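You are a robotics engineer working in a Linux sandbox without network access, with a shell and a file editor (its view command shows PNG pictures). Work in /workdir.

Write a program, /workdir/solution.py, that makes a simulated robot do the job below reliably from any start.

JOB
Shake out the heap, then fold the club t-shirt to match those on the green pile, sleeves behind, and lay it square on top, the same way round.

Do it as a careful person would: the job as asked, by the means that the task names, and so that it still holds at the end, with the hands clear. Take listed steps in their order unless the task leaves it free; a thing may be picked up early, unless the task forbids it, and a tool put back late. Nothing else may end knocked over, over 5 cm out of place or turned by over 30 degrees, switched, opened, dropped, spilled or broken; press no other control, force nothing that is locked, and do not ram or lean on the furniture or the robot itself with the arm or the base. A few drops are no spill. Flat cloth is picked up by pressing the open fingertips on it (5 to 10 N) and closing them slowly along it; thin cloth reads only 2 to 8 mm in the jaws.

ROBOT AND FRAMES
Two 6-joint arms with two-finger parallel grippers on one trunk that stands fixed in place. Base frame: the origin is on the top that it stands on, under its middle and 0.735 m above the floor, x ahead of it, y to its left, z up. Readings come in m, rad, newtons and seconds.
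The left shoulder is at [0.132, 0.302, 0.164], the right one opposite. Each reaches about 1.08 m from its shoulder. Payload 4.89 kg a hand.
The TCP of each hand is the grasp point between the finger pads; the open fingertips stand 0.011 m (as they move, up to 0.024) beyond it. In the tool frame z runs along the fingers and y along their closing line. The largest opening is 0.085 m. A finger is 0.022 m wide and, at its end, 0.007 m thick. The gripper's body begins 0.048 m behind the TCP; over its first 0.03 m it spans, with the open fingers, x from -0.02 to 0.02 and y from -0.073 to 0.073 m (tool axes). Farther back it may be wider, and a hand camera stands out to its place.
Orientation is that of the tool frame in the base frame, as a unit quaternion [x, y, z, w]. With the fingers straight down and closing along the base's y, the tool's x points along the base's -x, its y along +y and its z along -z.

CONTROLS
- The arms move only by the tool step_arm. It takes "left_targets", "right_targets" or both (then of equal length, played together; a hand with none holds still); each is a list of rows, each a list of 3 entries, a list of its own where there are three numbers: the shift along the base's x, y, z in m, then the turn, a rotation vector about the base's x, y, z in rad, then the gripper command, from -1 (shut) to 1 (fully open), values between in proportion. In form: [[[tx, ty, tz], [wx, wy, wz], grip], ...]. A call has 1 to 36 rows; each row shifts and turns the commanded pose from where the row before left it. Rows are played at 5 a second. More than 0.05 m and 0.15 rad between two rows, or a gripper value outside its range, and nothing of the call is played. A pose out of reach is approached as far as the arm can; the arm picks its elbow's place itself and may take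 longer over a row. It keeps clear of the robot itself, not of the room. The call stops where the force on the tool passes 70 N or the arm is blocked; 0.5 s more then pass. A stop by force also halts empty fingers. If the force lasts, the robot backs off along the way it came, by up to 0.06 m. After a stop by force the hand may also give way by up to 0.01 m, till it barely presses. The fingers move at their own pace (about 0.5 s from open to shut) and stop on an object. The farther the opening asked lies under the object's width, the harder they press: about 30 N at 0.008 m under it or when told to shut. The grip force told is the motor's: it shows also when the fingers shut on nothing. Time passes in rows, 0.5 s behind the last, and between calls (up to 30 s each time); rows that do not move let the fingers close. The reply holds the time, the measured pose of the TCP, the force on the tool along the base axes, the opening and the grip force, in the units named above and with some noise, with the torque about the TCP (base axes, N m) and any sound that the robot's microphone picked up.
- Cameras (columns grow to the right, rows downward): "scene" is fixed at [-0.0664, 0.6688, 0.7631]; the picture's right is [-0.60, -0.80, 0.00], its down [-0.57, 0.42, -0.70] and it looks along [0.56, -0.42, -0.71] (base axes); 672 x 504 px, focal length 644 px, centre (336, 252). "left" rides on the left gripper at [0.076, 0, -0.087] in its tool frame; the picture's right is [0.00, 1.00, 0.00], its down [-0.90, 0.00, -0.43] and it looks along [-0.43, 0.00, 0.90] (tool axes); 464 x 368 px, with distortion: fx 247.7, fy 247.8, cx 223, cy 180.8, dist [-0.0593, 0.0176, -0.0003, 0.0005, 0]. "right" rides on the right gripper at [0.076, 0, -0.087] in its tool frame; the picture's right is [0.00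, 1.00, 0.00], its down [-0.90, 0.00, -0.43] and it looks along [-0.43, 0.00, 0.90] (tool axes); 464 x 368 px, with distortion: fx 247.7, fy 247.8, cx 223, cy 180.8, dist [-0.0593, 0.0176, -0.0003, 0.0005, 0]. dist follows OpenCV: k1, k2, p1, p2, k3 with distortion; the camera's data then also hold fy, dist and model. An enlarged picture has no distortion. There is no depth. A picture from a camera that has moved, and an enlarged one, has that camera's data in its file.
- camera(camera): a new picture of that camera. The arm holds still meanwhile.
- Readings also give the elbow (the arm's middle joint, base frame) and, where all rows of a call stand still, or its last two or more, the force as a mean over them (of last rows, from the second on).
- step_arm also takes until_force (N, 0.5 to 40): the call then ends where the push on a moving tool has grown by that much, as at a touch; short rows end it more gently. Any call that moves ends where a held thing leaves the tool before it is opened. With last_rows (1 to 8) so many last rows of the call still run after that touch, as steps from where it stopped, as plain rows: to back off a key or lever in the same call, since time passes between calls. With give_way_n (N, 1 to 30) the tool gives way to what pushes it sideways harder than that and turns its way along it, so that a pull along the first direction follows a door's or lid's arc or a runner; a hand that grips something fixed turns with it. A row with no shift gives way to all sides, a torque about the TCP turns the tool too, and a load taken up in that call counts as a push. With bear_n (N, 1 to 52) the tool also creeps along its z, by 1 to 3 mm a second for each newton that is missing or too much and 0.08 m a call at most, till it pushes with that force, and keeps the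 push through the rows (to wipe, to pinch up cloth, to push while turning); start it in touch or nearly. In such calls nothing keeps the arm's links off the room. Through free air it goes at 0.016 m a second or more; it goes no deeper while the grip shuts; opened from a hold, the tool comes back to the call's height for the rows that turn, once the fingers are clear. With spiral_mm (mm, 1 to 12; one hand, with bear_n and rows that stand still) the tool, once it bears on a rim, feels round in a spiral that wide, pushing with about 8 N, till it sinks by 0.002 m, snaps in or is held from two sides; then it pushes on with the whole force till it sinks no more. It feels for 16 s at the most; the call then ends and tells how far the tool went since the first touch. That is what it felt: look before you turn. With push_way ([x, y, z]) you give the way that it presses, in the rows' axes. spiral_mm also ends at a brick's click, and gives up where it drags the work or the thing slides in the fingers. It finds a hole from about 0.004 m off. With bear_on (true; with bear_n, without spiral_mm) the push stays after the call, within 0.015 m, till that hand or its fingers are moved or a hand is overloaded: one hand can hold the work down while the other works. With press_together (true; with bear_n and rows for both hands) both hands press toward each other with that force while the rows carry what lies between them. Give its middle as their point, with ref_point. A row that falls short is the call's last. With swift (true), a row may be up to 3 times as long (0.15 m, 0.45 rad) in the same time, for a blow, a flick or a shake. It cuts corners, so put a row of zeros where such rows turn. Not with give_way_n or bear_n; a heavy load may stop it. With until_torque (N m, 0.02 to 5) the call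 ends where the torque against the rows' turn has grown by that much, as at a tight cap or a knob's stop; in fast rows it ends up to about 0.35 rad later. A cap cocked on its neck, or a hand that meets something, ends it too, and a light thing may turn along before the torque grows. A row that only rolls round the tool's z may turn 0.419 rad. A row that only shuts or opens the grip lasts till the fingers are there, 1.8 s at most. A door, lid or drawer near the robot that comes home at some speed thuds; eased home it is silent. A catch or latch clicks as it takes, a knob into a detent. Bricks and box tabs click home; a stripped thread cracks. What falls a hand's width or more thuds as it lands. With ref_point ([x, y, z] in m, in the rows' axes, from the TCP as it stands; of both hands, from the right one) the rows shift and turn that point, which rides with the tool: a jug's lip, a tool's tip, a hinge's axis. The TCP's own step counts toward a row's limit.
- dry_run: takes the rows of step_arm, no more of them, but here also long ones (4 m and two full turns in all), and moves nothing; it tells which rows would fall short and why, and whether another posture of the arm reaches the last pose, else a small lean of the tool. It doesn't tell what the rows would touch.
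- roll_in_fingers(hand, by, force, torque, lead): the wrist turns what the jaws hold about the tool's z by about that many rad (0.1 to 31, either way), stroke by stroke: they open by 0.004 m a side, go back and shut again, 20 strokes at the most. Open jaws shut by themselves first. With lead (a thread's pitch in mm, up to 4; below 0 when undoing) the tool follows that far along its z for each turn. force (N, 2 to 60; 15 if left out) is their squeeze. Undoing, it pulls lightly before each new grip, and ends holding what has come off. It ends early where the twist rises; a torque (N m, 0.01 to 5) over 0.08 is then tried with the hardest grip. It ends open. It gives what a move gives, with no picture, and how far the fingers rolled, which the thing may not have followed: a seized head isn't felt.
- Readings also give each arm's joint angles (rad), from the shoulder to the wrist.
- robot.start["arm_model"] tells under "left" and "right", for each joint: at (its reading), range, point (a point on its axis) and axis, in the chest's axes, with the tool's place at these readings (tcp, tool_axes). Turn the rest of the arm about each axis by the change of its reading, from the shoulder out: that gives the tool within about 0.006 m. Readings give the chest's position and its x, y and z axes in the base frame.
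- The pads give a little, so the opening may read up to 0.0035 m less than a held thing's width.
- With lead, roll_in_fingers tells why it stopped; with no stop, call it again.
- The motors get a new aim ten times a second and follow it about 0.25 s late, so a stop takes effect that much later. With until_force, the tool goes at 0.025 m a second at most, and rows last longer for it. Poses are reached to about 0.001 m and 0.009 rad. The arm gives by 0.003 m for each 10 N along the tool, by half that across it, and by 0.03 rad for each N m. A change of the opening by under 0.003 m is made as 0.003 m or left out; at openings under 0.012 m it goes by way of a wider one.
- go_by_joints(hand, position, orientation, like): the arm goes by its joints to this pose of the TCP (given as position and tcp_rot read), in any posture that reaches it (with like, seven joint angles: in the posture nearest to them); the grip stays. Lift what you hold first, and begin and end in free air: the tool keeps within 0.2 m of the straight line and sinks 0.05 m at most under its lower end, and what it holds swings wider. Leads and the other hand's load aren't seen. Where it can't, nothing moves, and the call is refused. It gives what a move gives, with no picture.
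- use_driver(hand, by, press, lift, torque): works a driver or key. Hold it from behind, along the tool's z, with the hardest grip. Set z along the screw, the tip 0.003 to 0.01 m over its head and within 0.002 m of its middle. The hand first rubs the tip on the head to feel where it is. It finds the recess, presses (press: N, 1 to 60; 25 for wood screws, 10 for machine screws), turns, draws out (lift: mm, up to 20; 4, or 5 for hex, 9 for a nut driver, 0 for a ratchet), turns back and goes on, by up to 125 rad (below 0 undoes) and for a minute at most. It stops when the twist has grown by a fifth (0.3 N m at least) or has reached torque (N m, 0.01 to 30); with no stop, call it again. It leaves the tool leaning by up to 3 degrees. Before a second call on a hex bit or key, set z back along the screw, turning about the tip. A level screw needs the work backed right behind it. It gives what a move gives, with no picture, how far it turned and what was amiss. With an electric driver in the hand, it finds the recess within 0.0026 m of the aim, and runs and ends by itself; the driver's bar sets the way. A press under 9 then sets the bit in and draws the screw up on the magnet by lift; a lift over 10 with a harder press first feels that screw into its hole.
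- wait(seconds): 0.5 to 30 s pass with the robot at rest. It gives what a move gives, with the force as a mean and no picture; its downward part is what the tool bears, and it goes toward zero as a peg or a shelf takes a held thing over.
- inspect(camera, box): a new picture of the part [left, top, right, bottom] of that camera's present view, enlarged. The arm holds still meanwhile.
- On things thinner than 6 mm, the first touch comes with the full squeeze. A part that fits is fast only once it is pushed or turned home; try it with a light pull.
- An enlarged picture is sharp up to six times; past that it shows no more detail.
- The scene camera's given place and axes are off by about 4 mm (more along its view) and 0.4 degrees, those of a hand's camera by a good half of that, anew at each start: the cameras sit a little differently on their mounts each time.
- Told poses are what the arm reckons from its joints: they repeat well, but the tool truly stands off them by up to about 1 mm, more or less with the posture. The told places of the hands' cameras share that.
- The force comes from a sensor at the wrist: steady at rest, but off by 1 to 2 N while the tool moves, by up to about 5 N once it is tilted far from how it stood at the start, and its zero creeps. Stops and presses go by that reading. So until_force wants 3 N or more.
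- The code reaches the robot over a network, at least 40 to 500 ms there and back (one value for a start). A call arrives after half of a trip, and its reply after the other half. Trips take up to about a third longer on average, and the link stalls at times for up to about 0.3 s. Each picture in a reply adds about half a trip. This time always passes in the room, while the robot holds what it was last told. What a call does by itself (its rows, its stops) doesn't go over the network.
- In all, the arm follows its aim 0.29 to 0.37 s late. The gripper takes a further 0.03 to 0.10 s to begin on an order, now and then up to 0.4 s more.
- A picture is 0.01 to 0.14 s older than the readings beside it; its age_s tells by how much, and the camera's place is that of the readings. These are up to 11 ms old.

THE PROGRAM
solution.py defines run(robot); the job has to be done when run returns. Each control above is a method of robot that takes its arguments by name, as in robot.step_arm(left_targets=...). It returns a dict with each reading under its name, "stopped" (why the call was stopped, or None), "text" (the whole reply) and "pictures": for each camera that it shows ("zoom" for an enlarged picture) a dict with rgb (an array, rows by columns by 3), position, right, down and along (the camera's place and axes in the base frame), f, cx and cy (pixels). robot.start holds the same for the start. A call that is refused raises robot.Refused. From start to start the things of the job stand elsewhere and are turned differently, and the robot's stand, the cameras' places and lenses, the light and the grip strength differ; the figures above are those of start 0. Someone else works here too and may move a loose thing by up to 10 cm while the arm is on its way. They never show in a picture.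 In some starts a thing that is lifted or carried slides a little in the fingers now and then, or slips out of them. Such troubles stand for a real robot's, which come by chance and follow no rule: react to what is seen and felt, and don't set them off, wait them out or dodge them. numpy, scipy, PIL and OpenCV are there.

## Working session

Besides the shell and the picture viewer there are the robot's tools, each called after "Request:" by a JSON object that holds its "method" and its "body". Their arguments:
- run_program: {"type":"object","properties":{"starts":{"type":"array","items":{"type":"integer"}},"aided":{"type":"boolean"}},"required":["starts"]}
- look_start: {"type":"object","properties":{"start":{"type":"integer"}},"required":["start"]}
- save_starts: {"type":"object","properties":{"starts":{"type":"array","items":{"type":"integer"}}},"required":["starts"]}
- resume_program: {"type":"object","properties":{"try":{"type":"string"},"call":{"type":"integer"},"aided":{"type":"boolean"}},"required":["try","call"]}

Start 0 reads:
time_s: 0.0
left_position: [0.4801, 0.5203, 0.3206]
left_tcp_rot: [0.0, 1.0, 0.0, 0.0]
left_contact_force: [0.0, 0.0, 0.0]
left_ft_torque: [0.0, 0.0, 0.0]
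left_opening: 0.0853
left_finger_force: 0.2
left_joint angles: [-0.55, -0.192, 0.0, 1.81, 1.618, 1.571, -0.55]
left_elbow: [-0.006, 0.372, 0.5809]
right_position: [0.3874, 0.0196, 0.3668]
right_tcp_rot: [-0.001, 1.0, 0.0, 0.001]
right_contact_force: [0.0, 0.0, 0.0]
right_ft_torque: [0.0, 0.0, 0.0]
right_opening: 0.0853
right_finger_force: 0.0
right_joint angles: [0.684, 0.094, 0.0, 1.422, 1.517, 1.571, 0.682]
right_elbow: [0.086, -0.389, 0.587]
chest position: [0.0, 0.0, 0.1638]
chest axes: [[1.0, -0.0002, 0.0], [0.0002, 1.0, 0.0], [0.0, 0.0, 1.0]]
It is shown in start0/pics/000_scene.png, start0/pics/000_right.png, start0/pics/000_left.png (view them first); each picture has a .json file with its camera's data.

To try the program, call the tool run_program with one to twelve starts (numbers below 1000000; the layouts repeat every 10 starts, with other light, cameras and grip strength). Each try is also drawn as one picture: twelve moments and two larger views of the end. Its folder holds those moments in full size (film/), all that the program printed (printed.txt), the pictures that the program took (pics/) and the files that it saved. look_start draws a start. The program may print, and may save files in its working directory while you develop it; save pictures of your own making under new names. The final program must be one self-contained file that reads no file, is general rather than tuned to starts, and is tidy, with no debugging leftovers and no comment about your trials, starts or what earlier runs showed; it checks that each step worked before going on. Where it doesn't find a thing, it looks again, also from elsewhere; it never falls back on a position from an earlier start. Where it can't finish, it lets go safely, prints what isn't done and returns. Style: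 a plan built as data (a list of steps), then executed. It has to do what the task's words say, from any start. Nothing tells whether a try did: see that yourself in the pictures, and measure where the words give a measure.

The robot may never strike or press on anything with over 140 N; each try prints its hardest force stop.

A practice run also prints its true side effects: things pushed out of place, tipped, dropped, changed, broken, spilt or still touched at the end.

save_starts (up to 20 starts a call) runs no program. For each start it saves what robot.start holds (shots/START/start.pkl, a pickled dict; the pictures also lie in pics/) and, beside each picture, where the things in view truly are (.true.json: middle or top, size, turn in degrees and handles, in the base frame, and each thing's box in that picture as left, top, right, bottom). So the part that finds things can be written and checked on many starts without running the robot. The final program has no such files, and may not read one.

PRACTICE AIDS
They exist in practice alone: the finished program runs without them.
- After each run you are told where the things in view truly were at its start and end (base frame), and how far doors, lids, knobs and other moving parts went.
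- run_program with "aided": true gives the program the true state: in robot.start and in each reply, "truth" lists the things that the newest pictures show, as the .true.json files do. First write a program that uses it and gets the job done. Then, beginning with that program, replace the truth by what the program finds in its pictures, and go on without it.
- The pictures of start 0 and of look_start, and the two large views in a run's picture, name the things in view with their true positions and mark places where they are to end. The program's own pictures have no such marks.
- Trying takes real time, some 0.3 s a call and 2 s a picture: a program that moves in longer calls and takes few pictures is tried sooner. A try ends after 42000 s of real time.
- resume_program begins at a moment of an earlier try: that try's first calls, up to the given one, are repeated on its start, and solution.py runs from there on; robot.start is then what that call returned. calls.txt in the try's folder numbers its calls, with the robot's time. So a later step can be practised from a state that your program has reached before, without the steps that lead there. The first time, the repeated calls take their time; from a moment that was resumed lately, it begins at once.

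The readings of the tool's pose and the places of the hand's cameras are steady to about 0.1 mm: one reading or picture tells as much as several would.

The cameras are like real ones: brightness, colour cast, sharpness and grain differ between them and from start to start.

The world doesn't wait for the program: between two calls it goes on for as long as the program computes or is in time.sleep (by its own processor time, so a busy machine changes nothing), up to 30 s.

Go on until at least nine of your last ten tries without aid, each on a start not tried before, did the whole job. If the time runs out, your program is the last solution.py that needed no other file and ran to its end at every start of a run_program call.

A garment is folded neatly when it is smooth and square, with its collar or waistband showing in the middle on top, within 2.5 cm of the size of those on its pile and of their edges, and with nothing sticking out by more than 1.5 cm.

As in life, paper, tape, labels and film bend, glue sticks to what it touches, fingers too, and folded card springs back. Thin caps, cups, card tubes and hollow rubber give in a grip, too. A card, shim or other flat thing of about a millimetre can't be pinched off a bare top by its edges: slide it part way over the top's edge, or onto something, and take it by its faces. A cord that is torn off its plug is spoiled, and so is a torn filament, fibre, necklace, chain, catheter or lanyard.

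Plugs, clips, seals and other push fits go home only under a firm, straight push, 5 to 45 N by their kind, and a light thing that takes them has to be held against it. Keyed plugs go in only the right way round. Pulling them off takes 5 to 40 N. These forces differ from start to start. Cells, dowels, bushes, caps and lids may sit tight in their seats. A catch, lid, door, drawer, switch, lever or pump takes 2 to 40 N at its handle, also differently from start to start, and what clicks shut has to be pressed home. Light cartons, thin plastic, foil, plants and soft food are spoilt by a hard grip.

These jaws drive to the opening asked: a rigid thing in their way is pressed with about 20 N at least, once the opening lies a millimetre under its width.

```bash
cd /workdir && ls -laR . | head -50 && cat start0/pics/*.json; nproc; free -g; python3 -c "import numpy, scipy, cv2, PIL; print(numpy.__version__, scipy.__version__, cv2.__version__, PIL.__version__)"; pip list 2>/dev/null
```

```text
.:
total 16
drwxr-xr-x  4 agent agent 4096 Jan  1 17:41 .
drwxr-xr-x 22 root  root  4096 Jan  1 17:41 ..
drwxr-xr-x  2 agent agent 4096 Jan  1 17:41 pics
drwxr-xr-x  3 agent agent 4096 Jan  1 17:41 start0

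./pics:
total 8
drwxr-xr-x 2 agent agent 4096 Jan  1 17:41 .
drwxr-xr-x 4 agent agent 4096 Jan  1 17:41 ..

./start0:
total 12
drwxr-xr-x 3 agent agent 4096 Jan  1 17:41 .
drwxr-xr-x 4 agent agent 4096 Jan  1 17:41 ..
drwxr-xr-x 2 agent agent 4096 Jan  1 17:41 pics

./start0/pics:
total 872
drwxr-xr-x 2 agent agent   4096 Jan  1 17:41 .
drwxr-xr-x 3 agent agent   4096 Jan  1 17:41 ..
-rw-r--r-- 1 agent agent    276 Jan  1  1970 000_left.json
-rw-r--r-- 1 agent agent 221598 Jan  1  1970 000_left.png
-rw-r--r-- 1 agent agent    273 Jan  1  1970 000_right.json
-rw-r--r-- 1 agent agent 217758 Jan  1  1970 000_right.png
-rw-r--r-- 1 agent agent    199 Jan  1  1970 000_scene.json
-rw-r--r-- 1 agent agent 423943 Jan  1  1970 000_scene.png
{"position": [0.4045, 0.5196, 0.4084], "right": [0.0008, 1.0, -0.0001], "down": [0.9025, -0.0007, 0.4305], "along": [0.4305, -0.0003, -0.9025], "f": 247.7, "cx": 223.0, "cy": 180.8, "fy": 247.8, "dist": [-0.0593, 0.0176, -0.0003, 0.0005, 0], "model": "radial", "age_s": 0.031}{"position": [0.3114, 0.0198, 0.4537], "right": [-0.0012, 1.0, 0.001], "down": [0.9022, 0.0007, 0.4312], "along": [0.4312, 0.0014, -0.9022], "f": 247.7, "cx": 223.0, "cy": 180.8, "fy": 247.8, "dist": [-0.0593, 0.0176, -0.0003, 0.0005, 0], "model": "radial", "age_s": 0.053}{"position": [-0.0664, 0.6688, 0.7631], "right": [-0.598, -0.8015, 0.0], "down": [-0.5686, 0.4242, -0.7048], "along": [0.5649, -0.4215, -0.7094], "f": 643.6, "cx": 336.0, "cy": 252.0, "age_s": 0.098}2
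               total        used        free      shared  buff/cache   available
Mem:               3           0           3           0           0           3
Swap:              0           0           0
2.3.5 1.16.1 4.12.0 12.3.0
```

View /workdir/start0/pics/000_scene.png

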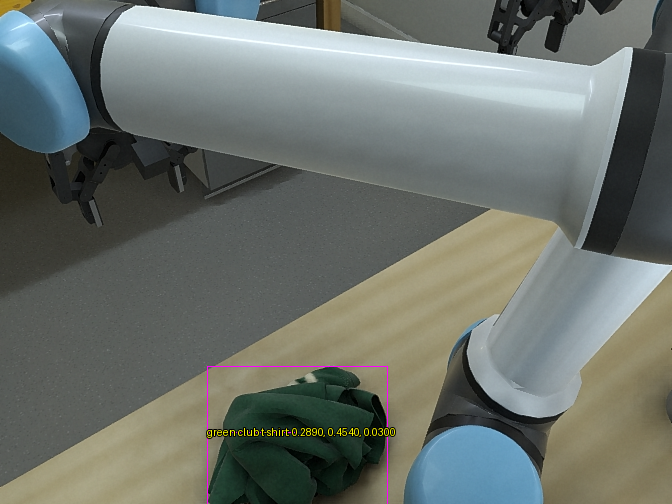

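View /workdir/start0/pics/000_right.png

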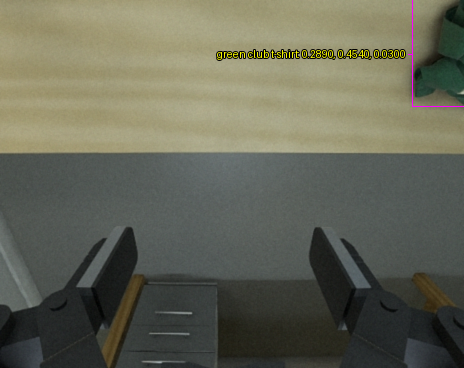

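View /workdir/start0/pics/000_left.png

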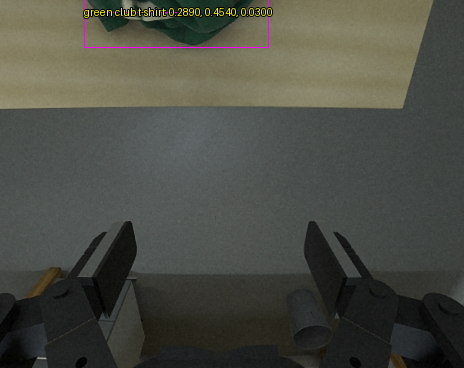

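Request:
{"method": "save_starts", "body": {"starts": [0,1,2,3,4,5,6,7,8,9]}}

```text
shots/0: start.pkl, pics/000_scene.true.json, pics/000_right.true.json, pics/000_left.true.json
shots/1: start.pkl, pics/000_scene.true.json, pics/000_right.true.json, pics/000_left.true.json
shots/2: start.pkl, pics/000_scene.true.json, pics/000_right.true.json, pics/000_left.true.json
shots/3: start.pkl, pics/000_scene.true.json, pics/000_right.true.json, pics/000_left.true.json
shots/4: start.pkl, pics/000_scene.true.json, pics/000_right.true.json, pics/000_left.true.json
shots/5: start.pkl, pics/000_scene.true.json, pics/000_right.true.json, pics/000_left.true.json
shots/6: start.pkl, pics/000_scene.true.json, pics/000_right.true.json, pics/000_left.true.json
shots/7: start.pkl, pics/000_scene.true.json, pics/000_right.true.json, pics/000_left.true.json
shots/8: start.pkl, pics/000_scene.true.json, pics/000_right.true.json, pics/000_left.true.json
shots/9: start.pkl, pics/000_scene.true.json, pics/000_right.true.json, pics/000_left.true.json
```

Request:
{"method": "look_start", "body": {"start": 1}}

```text
time_s: 0.0
left_position: [0.5062, 0.5938, 0.3332]
left_tcp_rot: [0.0, 1.0, 0.0, 0.0]
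left_contact_force: [0.0, 0.0, 0.0]
left_ft_torque: [0.0, 0.0, 0.0]
left_opening: 0.0852
left_finger_force: 0.1
left_joint angles: [-0.656, -0.075, 0.0, 1.679, 1.602, 1.571, -0.656]
left_elbow: [0.039, 0.3949, 0.588]
right_position: [0.4665, 0.0877, 0.3497]
right_tcp_rot: [0.0, 1.0, 0.0, 0.0]
right_contact_force: [0.0, 0.0, 0.0]
right_ft_torque: [0.0, 0.0, 0.0]
right_opening: 0.0852
right_finger_force: 0.0
right_joint angles: [0.688, 0.349, 0.0, 1.15, 1.499, 1.571, 0.688]
right_elbow: [0.1681, -0.322, 0.563]
chest position: [0.0, 0.0, 0.1641]
chest axes: [[1.0, -0.0002, 0.0], [0.0002, 1.0, 0.0], [0.0, 0.0, 1.0]]
pictures: runs/002_start1/pics/000_scene.png, runs/002_start1/pics/000_right.png, runs/002_start1/pics/000_left.png
```

```bash
cd /workdir && for i in 0 1 2 3 4 5 6 7 8 9; do echo == $i; cat shots/$i/pics/000_scene.true.json; echo; done; python3 -c "
import pickle
d=pickle.load(open('shots/0/start.pkl','rb'))
for k,v in d.items():
    if k=='pictures':
        for c,p in v.items(): print(c,{a:(b if a!='rgb' else b.shape) for a,b in p.items()})
    else: print(k,v)
"
python3 -c "
from PIL import Image
W=Image.new('RGB',(672*3,504*4))
for i in range(10):
    W.paste(Image.open(f'shots/{i}/pics/000_scene.png'),(672*(i%3),504*(i//3)))
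W.save('m.png')
"
```

```text
== 0
{"time_s": 0.0, "things": [{"name": "green club t-shirt", "centre": [0.289, 0.454, 0.03], "corners": [[0.349, 0.534, 0.009], [0.271, 0.586, 0.014], [0.218, 0.375, 0.012], [0.358, 0.358, 0.006]], "top_z": 0.088, "own_corners": [[0.24, 0.516, 0.002], [0.264, 0.437, 0.005], [0.229, 0.392, 0.001], [0.298, 0.558, 0.001]], "lies_open": 0.17, "neck": [0.354, 0.375, 0.009], "box": [207, 366, 387, 504]}]}
== 1
{"time_s": 0.0, "things": [{"name": "green club t-shirt", "centre": [0.296, 0.457, 0.03], "corners": [[0.393, 0.432, 0.009], [0.412, 0.524, 0.014], [0.196, 0.492, 0.012], [0.234, 0.356, 0.006]], "top_z": 0.088, "own_corners": [[0.335, 0.527, 0.002], [0.271, 0.474, 0.005], [0.216, 0.489, 0.001], [0.396, 0.488, 0.001]], "lies_open": 0.17, "neck": [0.249, 0.367, 0.009], "box": [249, 364, 449, 504]}]}
== 2
{"time_s": 0.0, "things": [{"name": "green club t-shirt", "centre": [0.292, 0.456, 0.03], "corners": [[0.383, 0.497, 0.009], [0.341, 0.58, 0.014], [0.191, 0.422, 0.012], [0.305, 0.339, 0.006]], "top_z": 0.088, "own_corners": [[0.279, 0.535, 0.002], [0.262, 0.454, 0.005], [0.209, 0.432, 0.001], [0.351, 0.543, 0.001]], "lies_open": 0.18, "neck": [0.31, 0.356, 0.009], "box": [171, 360, 390, 499]}]}
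== 3
{"time_s": 0.0, "things": [{"name": "green club t-shirt", "centre": [0.296, 0.457, 0.03], "corners": [[0.394, 0.437, 0.009], [0.407, 0.53, 0.014], [0.194, 0.487, 0.012], [0.239, 0.353, 0.006]], "top_z": 0.088, "own_corners": [[0.331, 0.529, 0.002], [0.27, 0.473, 0.005], [0.214, 0.485, 0.001], [0.394, 0.494, 0.001]], "lies_open": 0.18, "neck": [0.253, 0.365, 0.009], "box": [342, 278, 511, 401]}]}
== 4
{"time_s": 0.0, "things": [{"name": "green club t-shirt", "centre": [0.296, 0.443, 0.03], "corners": [[0.403, 0.448, 0.012], [0.317, 0.56, 0.006], [0.197, 0.43, 0.009], [0.215, 0.338, 0.014]], "top_z": 0.088, "own_corners": [[0.286, 0.364, 0.002], [0.326, 0.437, 0.005], [0.383, 0.443, 0.001], [0.216, 0.377, 0.001]], "lies_open": 0.18, "neck": [0.307, 0.544, 0.009], "box": [286, 286, 461, 396]}]}
== 5
{"time_s": 0.0, "things": [{"name": "green club t-shirt", "centre": [0.292, 0.456, 0.03], "corners": [[0.384, 0.496, 0.009], [0.342, 0.58, 0.014], [0.191, 0.423, 0.012], [0.304, 0.339, 0.006]], "top_z": 0.088, "own_corners": [[0.28, 0.535, 0.002], [0.262, 0.455, 0.005], [0.209, 0.433, 0.001], [0.351, 0.542, 0.001]], "lies_open": 0.17, "neck": [0.309, 0.356, 0.009], "box": [255, 330, 435, 482]}]}
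== 6
{"time_s": 0.0, "things": [{"name": "green club t-shirt", "centre": [0.294, 0.443, 0.03], "corners": [[0.393, 0.405, 0.012], [0.359, 0.542, 0.006], [0.198, 0.471, 0.009], [0.176, 0.38, 0.014]], "top_z": 0.088, "own_corners": [[0.252, 0.375, 0.002], [0.318, 0.425, 0.005], [0.373, 0.408, 0.001], [0.193, 0.415, 0.001]], "lies_open": 0.18, "neck": [0.344, 0.531, 0.009], "box": [215, 298, 389, 413]}]}
== 7
{"time_s": 0.0, "things": [{"name": "green club t-shirt", "centre": [0.296, 0.457, 0.03], "corners": [[0.394, 0.44, 0.009], [0.406, 0.533, 0.014], [0.193, 0.484, 0.012], [0.242, 0.352, 0.006]], "top_z": 0.088, "own_corners": [[0.329, 0.53, 0.002], [0.27, 0.472, 0.005], [0.214, 0.483, 0.001], [0.393, 0.496, 0.001]], "lies_open": 0.18, "neck": [0.255, 0.364, 0.009], "box": [335, 240, 494, 370]}]}
== 8
{"time_s": 0.0, "things": [{"name": "green club t-shirt", "centre": [0.301, 0.453, 0.03], "corners": [[0.421, 0.393, 0.014], [0.276, 0.556, 0.012], [0.183, 0.45, 0.006], [0.334, 0.358, 0.009]], "top_z": 0.088, "own_corners": [[0.381, 0.458, 0.002], [0.302, 0.483, 0.005], [0.285, 0.537, 0.001], [0.383, 0.386, 0.001]], "lies_open": 0.18, "neck": [0.201, 0.444, 0.009], "box": [295, 242, 417, 388]}, {"name": "folded green t-shirt", "centre": [0.016, 0.643, 0.031], "size": [0.215, 0.244, 0.021], "yaw": 110.0, "tilt": 0, "foot_top_z": [0.021, 0.041], "box": [255, 128, 378, 214]}]}
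== 9
{"time_s": 0.0, "things": [{"name": "green club t-shirt", "centre": [0.289, 0.452, 0.03], "corners": [[0.375, 0.371, 0.006], [0.332, 0.543, 0.009], [0.246, 0.579, 0.014], [0.234, 0.362, 0.012]], "top_z": 0.088, "own_corners": [[0.228, 0.505, 0.002], [0.267, 0.432, 0.005], [0.241, 0.381, 0.001], [0.278, 0.557, 0.001]], "lies_open": 0.18, "neck": [0.367, 0.388, 0.009], "box": [221, 371, 409, 504]}]}
stopped None
text time_s: 0.0
left_position: [0.4801, 0.5203, 0.3206]
left_tcp_rot: [0.0, 1.0, 0.0, 0.0]
left_contact_force: [0.0, 0.0, 0.0]
left_ft_torque: [0.0, 0.0, 0.0]
left_opening: 0.0853
left_finger_force: 0.2
left_joint angles: [-0.55, -0.192, 0.0, 1.81, 1.618, 1.571, -0.55]
left_elbow: [-0.006, 0.372, 0.5809]
right_position: [0.3874, 0.0196, 0.3668]
right_tcp_rot: [-0.001, 1.0, 0.0, 0.001]
right_contact_force: [0.0, 0.0, 0.0]
right_ft_torque: [0.0, 0.0, 0.0]
right_opening: 0.0853
right_finger_force: 0.0
right_joint angles: [0.684, 0.094, 0.0, 1.422, 1.517, 1.571, 0.682]
right_elbow: [0.086, -0.389, 0.587]
chest position: [0.0, 0.0, 0.1638]
chest axes: [[1.0, -0.0002, 0.0], [0.0002, 1.0, 0.0], [0.0, 0.0, 1.0]]
time_s 0.0
left_position [0.4801, 0.5203, 0.3206]
left_tcp_rot [0.0, 1.0, 0.0, 0.0]
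left_contact_force [0.0, 0.0, 0.0]
left_ft_torque [0.0, 0.0, 0.0]
left_opening 0.0853
left_finger_force 0.2
left_joint angles [-0.55, -0.192, 0.0, 1.81, 1.618, 1.571, -0.55]
left_elbow [-0.006, 0.372, 0.5809]
right_position [0.3874, 0.0196, 0.3668]
right_tcp_rot [-0.001, 1.0, 0.0, 0.001]
right_contact_force [0.0, 0.0, 0.0]
right_ft_torque [0.0, 0.0, 0.0]
right_opening 0.0853
right_finger_force 0.0
right_joint angles [0.684, 0.094, 0.0, 1.422, 1.517, 1.571, 0.682]
right_elbow [0.086, -0.389, 0.587]
chest position [0.0, 0.0, 0.1638]
chest axes [[1.0, -0.0002, 0.0], [0.0002, 1.0, 0.0], [0.0, 0.0, 1.0]]
scene {'position': array([-0.0664,  0.6688,  0.7631]), 'right': array([-0.598 , -0.8015,  0.    ]), 'down': array([-0.5686,  0.4242, -0.7048]), 'along': array([ 0.5649, -0.4215, -0.7094]), 'f': 643.6, 'cx': 336.0, 'cy': 252.0, 'age_s': 0.098, 'rgb': (504, 672, 3)}
right {'position': array([0.3114, 0.0198, 0.4537]), 'right': array([-0.0012,  1.    ,  0.001 ]), 'down': array([9.022e-01, 7.000e-04, 4.312e-01]), 'along': array([ 0.4312,  0.0014, -0.9022]), 'f': 247.7, 'cx': 223.0, 'cy': 180.8, 'fy': 247.8, 'dist': array([-0.0593,  0.0176, -0.0003,  0.0005,  0.    ]), 'model': 'radial', 'age_s': 0.053, 'rgb': (368, 464, 3)}
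left {'position': array([0.4045, 0.5196, 0.4084]), 'right': array([ 8.e-04,  1.e+00, -1.e-04]), 'down': array([ 9.025e-01, -7.000e-04,  4.305e-01]), 'along': array([ 4.305e-01, -3.000e-04, -9.025e-01]), 'f': 247.7, 'cx': 223.0, 'cy': 180.8, 'fy': 247.8, 'dist': array([-0.0593,  0.0176, -0.0003,  0.0005,  0.    ]), 'model': 'radial', 'age_s': 0.031, 'rgb': (368, 464, 3)}
arm_model {'left': {'at': [-0.55013, -0.19251, 0.0, 1.8106, 1.61827, 1.57045, -0.5503], 'range': [[-2.96706, 2.96706], [-1.65806, 1.95477], [0.0, 0.0], [0.03491, 2.86234], [-1.15192, 4.76475], [-2.96706, 2.96706], [-3.05433, 3.05433]], 'point': [[0.06, 0.42, 0.0], [0.1321, 0.3024, 0.0], [0.1321, 0.3024, 0.0], [-0.0057, 0.3715, 0.4172], [0.3281, 0.5762, 0.3986], [0.3945, 0.4679, 0.3986], [0.4798, 0.5202, 0.2986]], 'axis': [[0.0, 0.0, -1.0], [-0.5227, 0.8525, 0.0], [0.0, 0.0, 0.0], [-0.5227, 0.8525, 0.0], [0.5227, -0.8525, 0.0], [0.8525, 0.5227, 0.0001], [-0.0003, 0.0003, 1.0]], 'slides': [False, False, False, False, False, False, False], 'tcp': [0.4799, 0.5202, 0.1566], 'tool_axes': [[-1.0, 0.0003, -0.0003], [0.0003, 1.0, -0.0003], [0.0003, -0.0003, -1.0]]}, 'right': {'at': [0.68382, 0.09372, 0.0, 1.42192, 1.51687, 1.57097, 0.68207], 'range': [[-2.96706, 2.96706], [-1.65806, 1.95477], [0.0, 0.0], [0.03491, 2.86234], [-1.15192, 4.76475], [-2.96706, 2.96706], [-3.05433, 3.05433]], 'point': [[0.06, -0.42, 0.0], [-0.0272, -0.313, 0.0], [-0.0272, -0.313, 0.0], [0.0864, -0.3894, 0.4232], [0.3898, -0.1422, 0.4448], [0.3096, -0.0437, 0.4448], [0.3872, 0.0195, 0.3449]], 'axis': [[0.0, 0.0, 1.0], [-0.6318, 0.7752, 0.0], [0.0, 0.0, 0.0], [-0.6318, 0.7752, 0.0], [0.6318, -0.7752, 0.0], [-0.7752, -0.6318, -0.0013], [0.0011, 0.0006, -1.0]], 'slides': [False, False, False, False, False, False, False], 'tcp': [0.3874, 0.0196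, 0.2029], 'tool_axes': [[-1.0, -0.0018, -0.0011], [-0.0018, 1.0, 0.0006], [0.0011, 0.0006, -1.0]]}}
```

View /workdir/m.png

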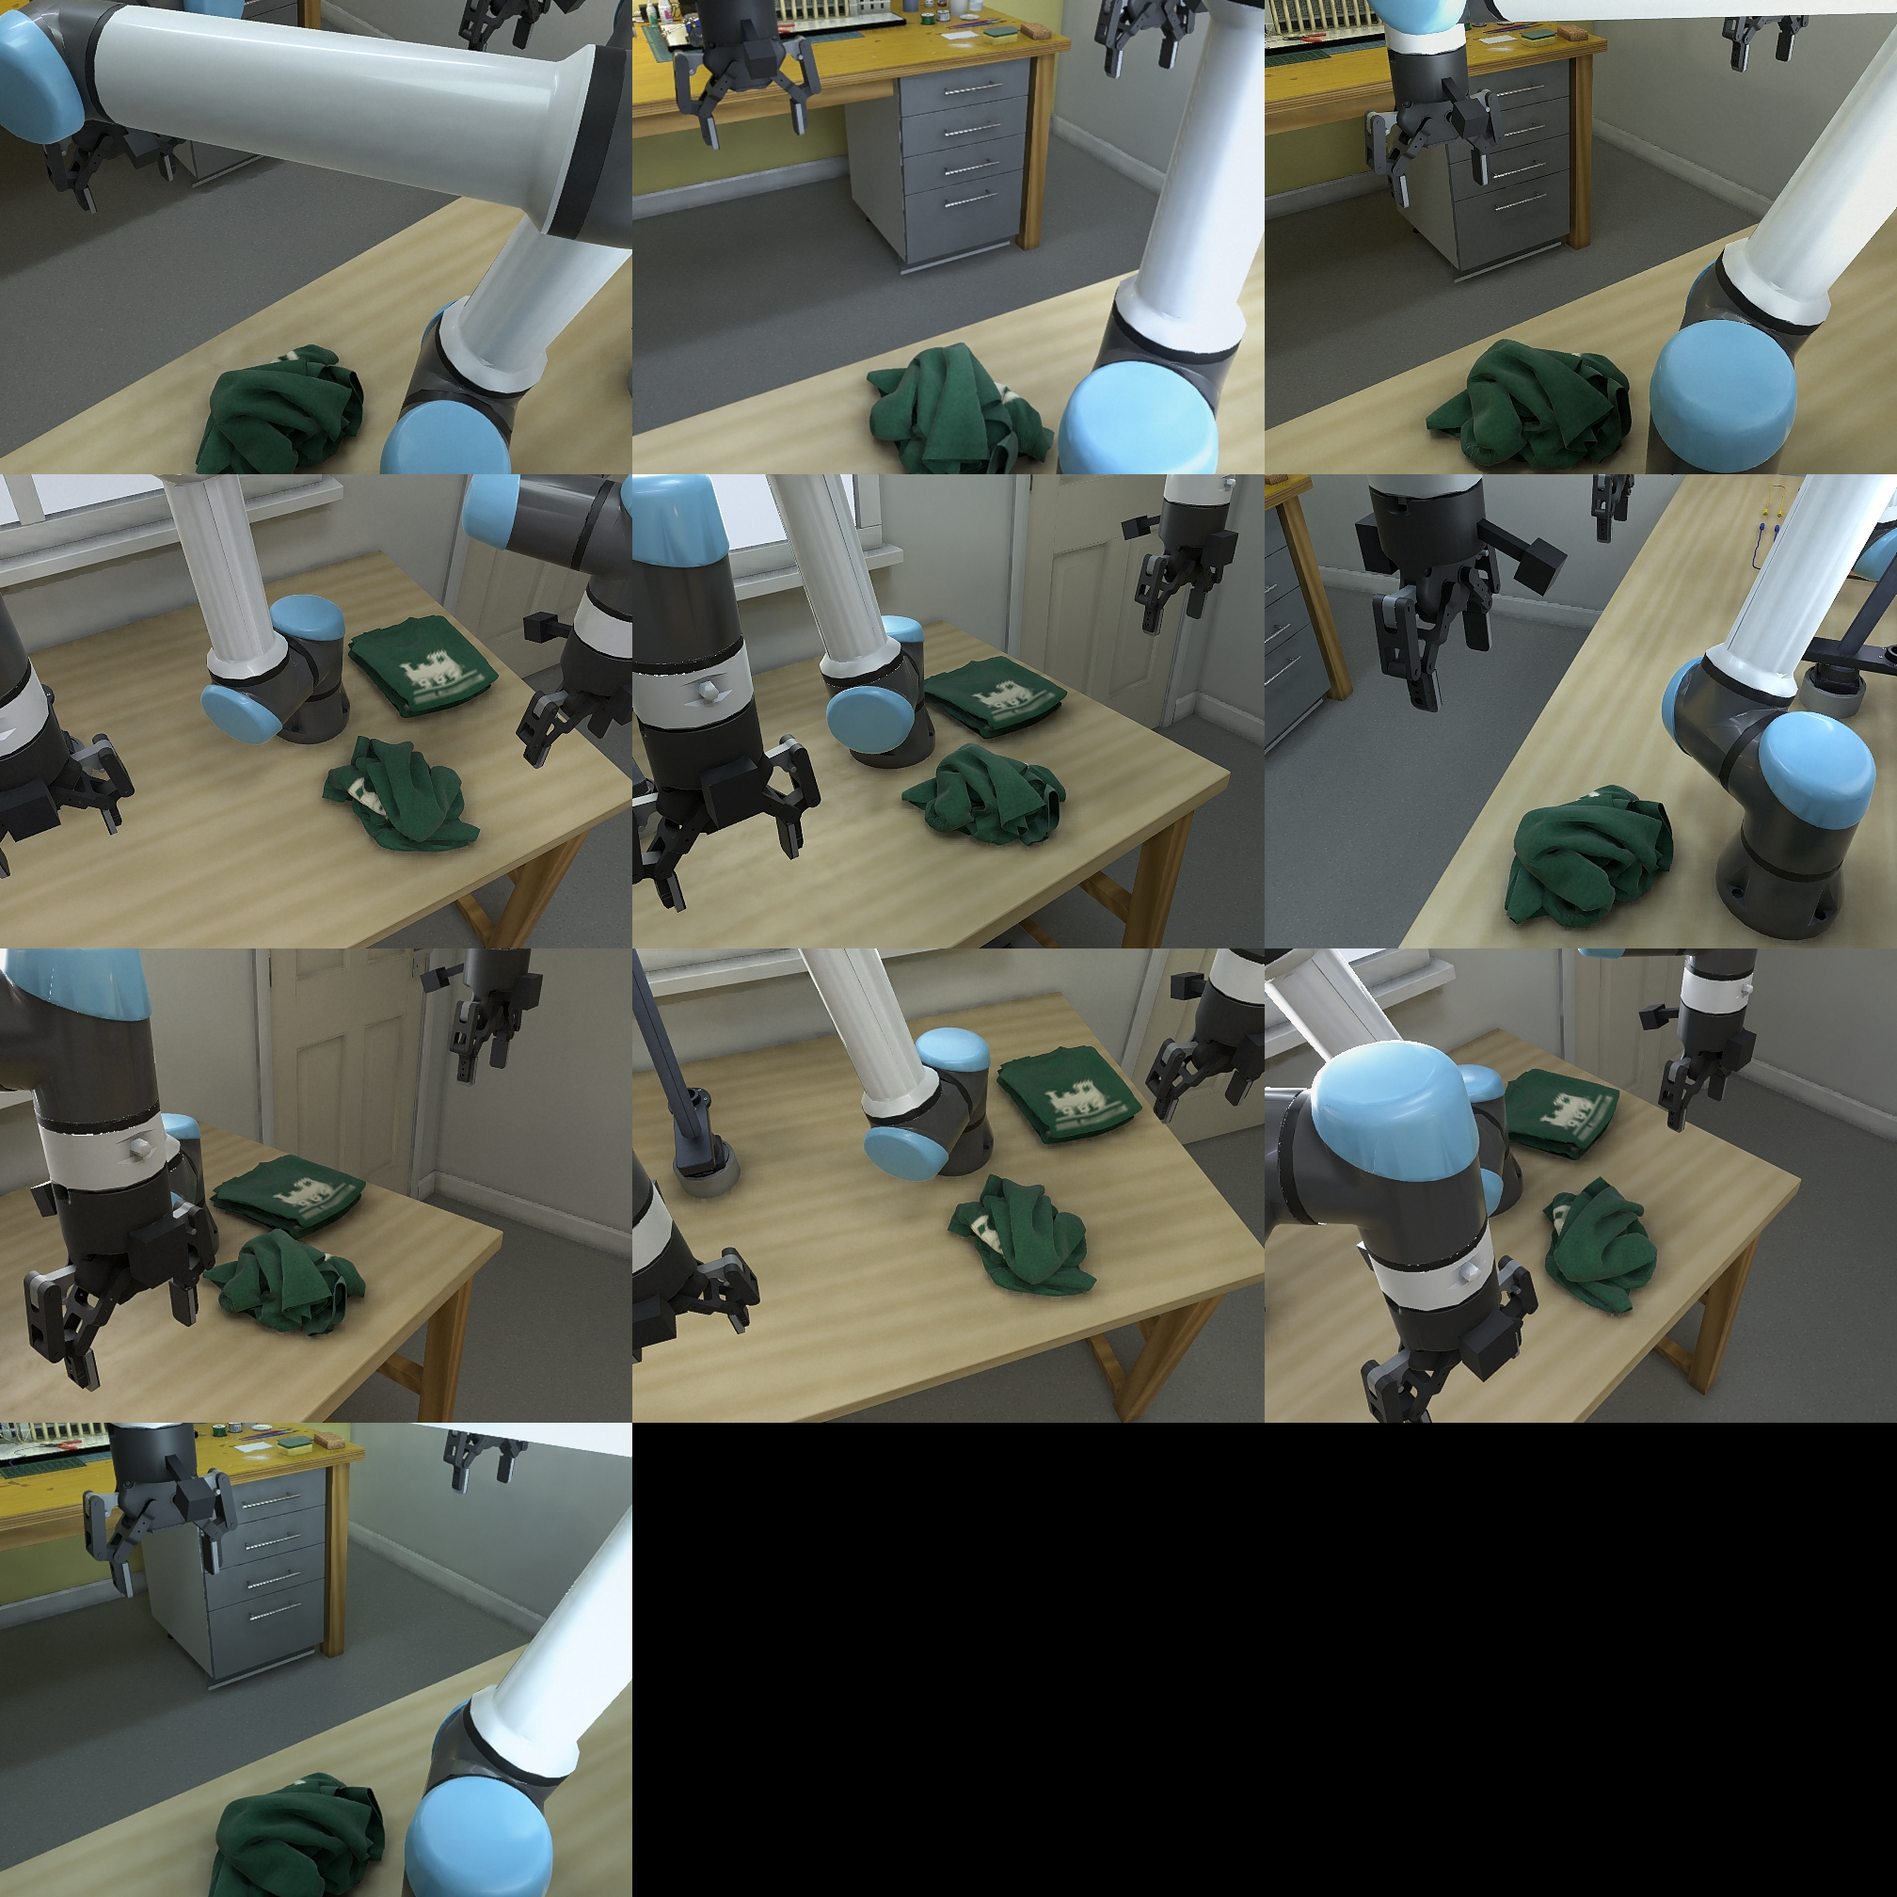

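```bash
cd /workdir && for i in 0 1 2 3 4 5 6 7 8 9; do echo == $i; cat shots/$i/pics/000_scene.json; echo;  cat shots/$i/pics/000_left.json; echo; cat shots/$i/pics/000_left.true.json; echo; python3 -c "
import pickle
d=pickle.load(open('shots/$i/start.pkl','rb'))
print(d['left_position'],d['right_position'],d['left_joint angles'],d['right_joint angles'],d['arm_model']['left']['point'][0],d['arm_model']['right']['point'][0], d['chest position'])
"; done; ls runs runs/*
```

```text
== 0
{"position": [-0.0664, 0.6688, 0.7631], "right": [-0.598, -0.8015, 0.0], "down": [-0.5686, 0.4242, -0.7048], "along": [0.5649, -0.4215, -0.7094], "f": 643.6, "cx": 336.0, "cy": 252.0, "age_s": 0.098}
{"position": [0.4045, 0.5196, 0.4084], "right": [0.0008, 1.0, -0.0001], "down": [0.9025, -0.0007, 0.4305], "along": [0.4305, -0.0003, -0.9025], "f": 247.7, "cx": 223.0, "cy": 180.8, "fy": 247.8, "dist": [-0.0593, 0.0176, -0.0003, 0.0005, 0], "model": "radial", "age_s": 0.031}
{"time_s": 0.0, "things": [{"name": "green club t-shirt", "centre": [0.289, 0.454, 0.03], "corners": [[0.349, 0.534, 0.009], [0.271, 0.586, 0.014], [0.218, 0.375, 0.012], [0.358, 0.358, 0.006]], "top_z": 0.088, "own_corners": [[0.24, 0.516, 0.002], [0.264, 0.437, 0.005], [0.229, 0.392, 0.001], [0.298, 0.558, 0.001]], "lies_open": 0.17, "neck": [0.354, 0.375, 0.009], "box": [84, -17, 268, 47]}]}
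[0.4801, 0.5203, 0.3206] [0.3874, 0.0196, 0.3668] [-0.55, -0.192, 0.0, 1.81, 1.618, 1.571, -0.55] [0.684, 0.094, 0.0, 1.422, 1.517, 1.571, 0.682] [0.06, 0.42, 0.0] [0.06, -0.42, 0.0] [0.0, 0.0, 0.1638]
== 1
{"position": [-0.1969, 0.7138, 0.6054], "right": [-0.4518, -0.8921, 0.0], "down": [-0.4614, 0.2337, -0.8559], "along": [0.7635, -0.3867, -0.5172], "f": 692.4, "cx": 336.0, "cy": 252.0, "age_s": 0.078}
{"position": [0.4299, 0.5942, 0.4214], "right": [0.0004, 1.0, 0.0002], "down": [0.9019, -0.0005, 0.4319], "along": [0.4319, 0.0, -0.9019], "f": 247.7, "cx": 223.0, "cy": 180.8, "fy": 247.8, "dist": [-0.0593, 0.0176, -0.0003, 0.0005, 0], "model": "radial", "age_s": 0.045}
{"time_s": 0.0, "things": [{"name": "green club t-shirt", "centre": [0.296, 0.457, 0.03], "corners": [[0.393, 0.432, 0.009], [0.412, 0.524, 0.014], [0.196, 0.492, 0.012], [0.234, 0.356, 0.006]], "top_z": 0.088, "own_corners": [[0.335, 0.527, 0.002], [0.271, 0.474, 0.005], [0.216, 0.489, 0.001], [0.396, 0.488, 0.001]], "lies_open": 0.17, "neck": [0.249, 0.367, 0.009], "box": [64, -17, 190, 59]}]}
[0.5062, 0.5938, 0.3332] [0.4665, 0.0877, 0.3497] [-0.656, -0.075, 0.0, 1.679, 1.602, 1.571, -0.656] [0.688, 0.349, 0.0, 1.15, 1.499, 1.571, 0.688] [0.06, 0.42, 0.0] [0.06, -0.42, 0.0] [0.0, 0.0, 0.1641]
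== 2
{"position": [-0.1968, 0.761, 0.5915], "right": [-0.5882, -0.8087, 0.0], "down": [-0.4046, 0.2942, -0.8659], "along": [0.7003, -0.5093, -0.5003], "f": 692.4, "cx": 336.0, "cy": 252.0, "age_s": 0.044}
{"position": [0.3337, 0.4986, 0.3659], "right": [-0.0003, 1.0, -0.003], "down": [0.9031, 0.0015, 0.4293], "along": [0.4293, -0.0025, -0.9031], "f": 247.7, "cx": 223.0, "cy": 180.8, "fy": 247.8, "dist": [-0.0593, 0.0176, -0.0003, 0.0005, 0], "model": "radial", "age_s": 0.037}
{"time_s": 0.0, "things": [{"name": "green club t-shirt", "centre": [0.292, 0.456, 0.03], "corners": [[0.383, 0.497, 0.009], [0.341, 0.58, 0.014], [0.191, 0.422, 0.012], [0.305, 0.339, 0.006]], "top_z": 0.088, "own_corners": [[0.279, 0.535, 0.002], [0.262, 0.454, 0.005], [0.209, 0.432, 0.001], [0.351, 0.543, 0.001]], "lies_open": 0.18, "neck": [0.31, 0.356, 0.009], "box": [88, -17, 284, 111]}]}
[0.4096, 0.4989, 0.278] [0.3872, 0.0164, 0.3469] [-0.606, -0.379, 0.0, 2.049, 1.667, 1.569, -0.606] [0.679, 0.089, 0.0, 1.478, 1.564, 1.571, 0.679] [0.06, 0.42, 0.0] [0.06, -0.42, 0.0] [0.0002, -0.0001, 0.164]
== 3
{"position": [0.7597, 0.0601, 0.8267], "right": [0.4678, 0.8838, 0.0], "down": [0.6399, -0.3387, -0.6898], "along": [-0.6096, 0.3227, -0.724], "f": 676.3, "cx": 336.0, "cy": 252.0, "age_s": 0.077}
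{"position": [0.4078, 0.5185, 0.3918], "right": [0.0003, 1.0, 0.003], "down": [0.9013, -0.0016, 0.4333], "along": [0.4333, 0.0026, -0.9013], "f": 247.7, "cx": 223.0, "cy": 180.8, "fy": 247.8, "dist": [-0.0593, 0.0176, -0.0003, 0.0005, 0], "model": "radial", "age_s": 0.1}
{"time_s": 0.0, "things": [{"name": "green club t-shirt", "centre": [0.296, 0.457, 0.03], "corners": [[0.394, 0.437, 0.009], [0.407, 0.53, 0.014], [0.194, 0.487, 0.012], [0.239, 0.353, 0.006]], "top_z": 0.088, "own_corners": [[0.331, 0.529, 0.002], [0.27, 0.473, 0.005], [0.214, 0.485, 0.001], [0.394, 0.494, 0.001]], "lies_open": 0.18, "neck": [0.253, 0.365, 0.009], "box": [118, -17, 252, 71]}]}
[0.4839, 0.5183, 0.3043] [0.3887, 0.0062, 0.3479] [-0.541, -0.183, 0.0, 1.845, 1.667, 1.573, -0.539] [0.663, 0.068, 0.0, 1.497, 1.567, 1.571, 0.663] [0.06, 0.42, 0.0] [0.06, -0.42, 0.0] [-0.0, 0.0001, 0.164]
== 4
{"position": [0.8728, -0.0694, 0.6323], "right": [0.6077, 0.7942, 0.0], "down": [0.405, -0.3099, -0.8602], "along": [-0.6831, 0.5228, -0.51], "f": 692.4, "cx": 336.0, "cy": 252.0, "age_s": 0.083}
{"position": [0.3464, 0.6384, 0.3909], "right": [-0.0007, 1.0, -0.0012], "down": [0.9024, 0.0012, 0.431], "along": [0.431, -0.0008, -0.9024], "f": 247.7, "cx": 223.0, "cy": 180.8, "fy": 247.8, "dist": [-0.0593, 0.0176, -0.0003, 0.0005, 0], "model": "radial", "age_s": 0.099}
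{"time_s": 0.0, "things": [{"name": "green club t-shirt", "centre": [0.296, 0.443, 0.03], "corners": [[0.403, 0.448, 0.012], [0.317, 0.56, 0.006], [0.197, 0.43, 0.009], [0.215, 0.338, 0.014]], "top_z": 0.088, "own_corners": [[0.286, 0.364, 0.002], [0.326, 0.437, 0.005], [0.383, 0.443, 0.001], [0.216, 0.377, 0.001]], "lies_open": 0.18, "neck": [0.307, 0.544, 0.009], "box": [-11, -17, 169, 110]}]}
[0.422, 0.6385, 0.3032] [0.4744, 0.0193, 0.2685] [-0.866, -0.213, 0.0, 1.871, 1.66, 1.571, -0.866] [0.59, 0.243, 0.0, 1.499, 1.744, 1.571, 0.59] [0.06, 0.42, 0.0] [0.06, -0.42, 0.0] [0.0001, -0.0, 0.1639]
== 5
{"position": [0.1488, 0.9326, 0.641], "right": [-0.9509, -0.3096, 0.0], "down": [-0.1929, 0.5923, -0.7823], "along": [0.2422, -0.7438, -0.6229], "f": 644.0, "cx": 336.0, "cy": 252.0, "age_s": 0.023}
{"position": [0.303, 0.57, 0.4466], "right": [-0.0018, 1.0, -0.001], "down": [0.9027, 0.0021, 0.4304], "along": [0.4304, -0.0001, -0.9027], "f": 247.7, "cx": 223.0, "cy": 180.8, "fy": 247.8, "dist": [-0.0593, 0.0176, -0.0003, 0.0005, 0], "model": "radial", "age_s": 0.031}
{"time_s": 0.0, "things": [{"name": "green club t-shirt", "centre": [0.292, 0.456, 0.03], "corners": [[0.384, 0.496, 0.009], [0.342, 0.58, 0.014], [0.191, 0.423, 0.012], [0.304, 0.339, 0.006]], "top_z": 0.088, "own_corners": [[0.28, 0.535, 0.002], [0.262, 0.455, 0.005], [0.209, 0.433, 0.001], [0.351, 0.542, 0.001]], "lies_open": 0.17, "neck": [0.309, 0.356, 0.009], "box": [71, -18, 228, 120]}]}
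[0.3792, 0.5703, 0.3586] [0.3836, 0.0627, 0.2932] [-0.831, -0.394, 0.0, 1.852, 1.457, 1.571, -0.829] [0.747, 0.18, 0.0, 1.51, 1.691, 1.571, 0.747] [0.06, 0.42, 0.0] [0.06, -0.42, 0.0] [-0.0001, -0.0002, 0.1641]
== 6
{"position": [0.8115, -0.137, 0.6027], "right": [0.775, 0.6319, 0.0], "down": [0.297, -0.3643, -0.8826], "along": [-0.5577, 0.6841, -0.4701], "f": 692.4, "cx": 336.0, "cy": 252.0, "age_s": 0.104}
{"position": [0.4002, 0.6239, 0.4345], "right": [0.0016, 1.0, 0.0027], "down": [0.9019, -0.0026, 0.432], "along": [0.432, 0.0018, -0.9019], "f": 247.7, "cx": 223.0, "cy": 180.8, "fy": 247.8, "dist": [-0.0593, 0.0176, -0.0003, 0.0005, 0], "model": "radial", "age_s": 0.03}
{"time_s": 0.0, "things": [{"name": "green club t-shirt", "centre": [0.294, 0.443, 0.03], "corners": [[0.393, 0.405, 0.012], [0.359, 0.542, 0.006], [0.198, 0.471, 0.009], [0.176, 0.38, 0.014]], "top_z": 0.088, "own_corners": [[0.252, 0.375, 0.002], [0.318, 0.425, 0.005], [0.373, 0.408, 0.001], [0.193, 0.415, 0.001]], "lies_open": 0.18, "neck": [0.344, 0.531, 0.009], "box": [35, -17, 170, 71]}]}
[0.4759, 0.6238, 0.3468] [0.4689, 0.0744, 0.263] [-0.749, -0.117, 0.0, 1.681, 1.567, 1.573, -0.749] [0.67, 0.335, 0.0, 1.389, 1.726, 1.573, 0.67] [0.06, 0.42, 0.0] [0.06, -0.42, 0.0] [0.0001, -0.0, 0.1642]
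== 7
{"position": [0.7959, 0.1641, 0.8175], "right": [0.3153, 0.949, 0.0], "down": [0.7282, -0.242, -0.6412], "along": [-0.6085, 0.2022, -0.7674], "f": 655.7, "cx": 336.0, "cy": 252.0, "age_s": 0.035}
{"position": [0.3168, 0.6006, 0.4289], "right": [-0.0017, 1.0, 0.0005], "down": [0.9026, 0.0014, 0.4305], "along": [0.4305, 0.0012, -0.9026], "f": 247.7, "cx": 223.0, "cy": 180.8, "fy": 247.8, "dist": [-0.0593, 0.0176, -0.0003, 0.0005, 0], "model": "radial", "age_s": 0.032}
{"time_s": 0.0, "things": [{"name": "green club t-shirt", "centre": [0.296, 0.457, 0.03], "corners": [[0.394, 0.44, 0.009], [0.406, 0.533, 0.014], [0.193, 0.484, 0.012], [0.242, 0.352, 0.006]], "top_z": 0.088, "own_corners": [[0.329, 0.53, 0.002], [0.27, 0.472, 0.005], [0.214, 0.483, 0.001], [0.393, 0.496, 0.001]], "lies_open": 0.18, "neck": [0.255, 0.364, 0.009], "box": [47, -17, 192, 130]}]}
[0.3921, 0.6009, 0.3408] [0.474, 0.0245, 0.293] [-0.862, -0.332, 0.0, 1.859, 1.529, 1.569, -0.862] [0.599, 0.243, 0.0, 1.433, 1.679, 1.571, 0.597] [0.06, 0.42, 0.0] [0.06, -0.42, 0.0] [0.0002, 0.0002, 0.164]
== 8
{"position": [0.7079, -0.0329, 0.7347], "right": [0.7419, 0.6706, 0.0], "down": [0.4622, -0.5113, -0.7245], "along": [-0.4858, 0.5375, -0.6893], "f": 647.8, "cx": 336.0, "cy": 252.0, "age_s": 0.044}
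{"position": [0.3052, 0.5536, 0.3487], "right": [0.0001, 1.0, 0.0012], "down": [0.902, -0.0005, 0.4318], "along": [0.4318, 0.0011, -0.902], "f": 247.7, "cx": 223.0, "cy": 180.8, "fy": 247.8, "dist": [-0.0593, 0.0176, -0.0003, 0.0005, 0], "model": "radial", "age_s": 0.046}
{"time_s": 0.0, "things": [{"name": "green club t-shirt", "centre": [0.301, 0.453, 0.03], "corners": [[0.421, 0.393, 0.014], [0.276, 0.556, 0.012], [0.183, 0.45, 0.006], [0.334, 0.358, 0.009]], "top_z": 0.088, "own_corners": [[0.381, 0.458, 0.002], [0.302, 0.483, 0.005], [0.285, 0.537, 0.001], [0.383, 0.386, 0.001]], "lies_open": 0.18, "neck": [0.201, 0.444, 0.009], "box": [43, -18, 225, 154]}, {"name": "folded green t-shirt", "centre": [0.016, 0.643, 0.031], "size": [0.215, 0.244, 0.021], "yaw": 110.0, "tilt": 0, "foot_top_z": [0.021, 0.041]}]}
[0.3814, 0.5535, 0.2609] [0.4655, 0.0938, 0.2741] [-0.789, -0.405, 0.0, 2.108, 1.703, 1.571, -0.789] [0.696, 0.363, 0.0, 1.323, 1.688, 1.571, 0.698] [0.06, 0.42, 0.0] [0.06, -0.42, 0.0] [0.0002, -0.0001, 0.1638]
== 9
{"position": [-0.1658, 0.7438, 0.6288], "right": [-0.567, -0.8237, 0.0], "down": [-0.4486, 0.3088, -0.8387], "along": [0.6908, -0.4755, -0.5446], "f": 692.4, "cx": 336.0, "cy": 252.0, "age_s": 0.023}
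{"position": [0.3342, 0.5245, 0.4359], "right": [-0.0046, 1.0, 0.001], "down": [0.9018, 0.0037, 0.4322], "along": [0.4321, 0.0029, -0.9018], "f": 247.7, "cx": 223.0, "cy": 180.8, "fy": 247.8, "dist": [-0.0593, 0.0176, -0.0003, 0.0005, 0], "model": "radial", "age_s": 0.032}
{"time_s": 0.0, "things": [{"name": "green club t-shirt", "centre": [0.289, 0.452, 0.03], "corners": [[0.375, 0.371, 0.006], [0.332, 0.543, 0.009], [0.246, 0.579, 0.014], [0.234, 0.362, 0.012]], "top_z": 0.088, "own_corners": [[0.228, 0.505, 0.002], [0.267, 0.432, 0.005], [0.241, 0.381, 0.001], [0.278, 0.557, 0.001]], "lies_open": 0.18, "neck": [0.367, 0.388, 0.009], "box": [92, -17, 267, 93]}]}
[0.4094, 0.5248, 0.3481] [0.4749, 0.004, 0.3355] [-0.668, -0.367, 0.0, 1.864, 1.499, 1.571, -0.665] [0.569, 0.204, 0.0, 1.374, 1.578, 1.571, 0.569] [0.06, 0.42, 0.0] [0.06, -0.42, 0.0] [0.0, -0.0001, 0.1641]
runs:
002_start1

runs/002_start1:
pics
```

Request:
{"method": "look_start", "body": {"start": 7}}

```text
time_s: 0.0
left_position: [0.3921, 0.6009, 0.3408]
left_tcp_rot: [0.0, 1.0, 0.0, 0.001]
left_contact_force: [0.0, 0.0, 0.0]
left_ft_torque: [0.0, 0.0, 0.0]
left_opening: 0.085
left_finger_force: 0.1
left_joint angles: [-0.862, -0.332, 0.0, 1.859, 1.529, 1.569, -0.862]
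left_elbow: [-0.025, 0.3101, 0.5659]
right_position: [0.474, 0.0245, 0.293]
right_tcp_rot: [-0.001, 1.0, 0.0, 0.001]
right_contact_force: [0.0, 0.0, 0.0]
right_ft_torque: [0.0, 0.0, 0.0]
right_opening: 0.085
right_finger_force: 0.0
right_joint angles: [0.599, 0.243, 0.0, 1.433, 1.679, 1.571, 0.597]
right_elbow: [0.141, -0.3571, 0.577]
chest position: [0.0002, 0.0002, 0.164]
chest axes: [[1.0, -0.0002, 0.0], [0.0002, 1.0, 0.0], [0.0, 0.0, 1.0]]
pictures: runs/003_start7/pics/000_scene.png, runs/003_start7/pics/000_right.png, runs/003_start7/pics/000_left.png
```

View /workdir/runs/003_start7/pics/000_scene.png

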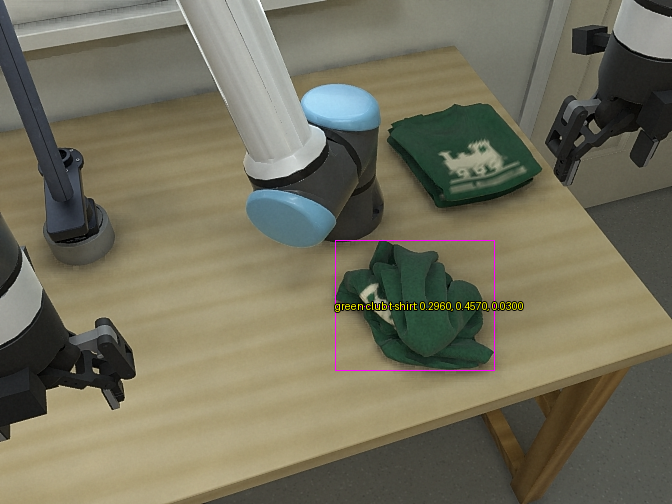

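```bash
cd /workdir && cat > solution.py <<'EOF'
import numpy as np, time, pickle, os
from scipy.spatial.transform import Rotation as Rot
DOWN = Rot.from_quat([0,1,0,0])
def orient(yaw=0, tilt=0):
    return Rot.from_euler('z', yaw, degrees=True)*Rot.from_euler('y', tilt, degrees=True)*DOWN
class Bot:
    def __init__(s, robot):
        s.r=robot; s.last=robot.start
        s.p={h:np.array(robot.start[h+'_position']) for h in ('left','right')}
        s.R={h:Rot.from_quat(robot.start[h+'_tcp_rot']) for h in ('left','right')}
        s.g={'left':1,'right':1}
    def move(s, **goals):
        n=1
        for h,(p,R) in goals.items():
            n=max(n,int(np.ceil(np.linalg.norm(np.array(p)-s.p[h])/0.048)),int(np.ceil((R*s.R[h].inv()).magnitude()/0.145)))
        kw={}
        for h,(p,R) in goals.items():
            kw[h+'_targets']=[[list((np.array(p)-s.p[h])/n),list((R*s.R[h].inv()).as_rotvec()/n),s.g[h]]]*n
        t=time.time()
        s.last=s.r.step_arm(**kw)
        print('move',n,time.time()-t,s.last['text'], list(s.last['pictures']))
        for h in goals:
            s.p[h]=np.array(s.last[h+'_position']); s.R[h]=Rot.from_quat(s.last[h+'_tcp_rot'])
def run(robot):
    print(os.getcwd(), os.listdir('.'), [a for a in dir(robot) if not a.startswith('_')])
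    b=Bot(robot)
    b.move(left=([0.30,0.62,0.5],orient(0,25)), right=([0.25,0.0,0.5],orient(0,25)))
    robot.camera(camera='left'); robot.camera(camera='right'); robot.camera(camera='scene')
    b.move(left=([0.05,0.75,0.4],orient(45,25)), right=([0.35,-0.3,0.5],orient(0,40)))
    robot.camera(camera='left'); r=robot.camera(camera='right')
    print(r['text'], r.keys(), r.get('truth'))
    b.move(left=([0.02,0.72,0.25],orient(45,25)), right=([0.4,0.0,0.45],orient(0,55)))
    robot.camera(camera='left'); r=robot.camera(camera='right')
    r=robot.inspect(camera='left',box=[100,50,350,250])
    print(r['text'], {k:(v if k!='rgb' else v.shape) for k,v in r['pictures']['zoom'].items()}, r.get('truth'))
EOF
```

```text
(no output)
```

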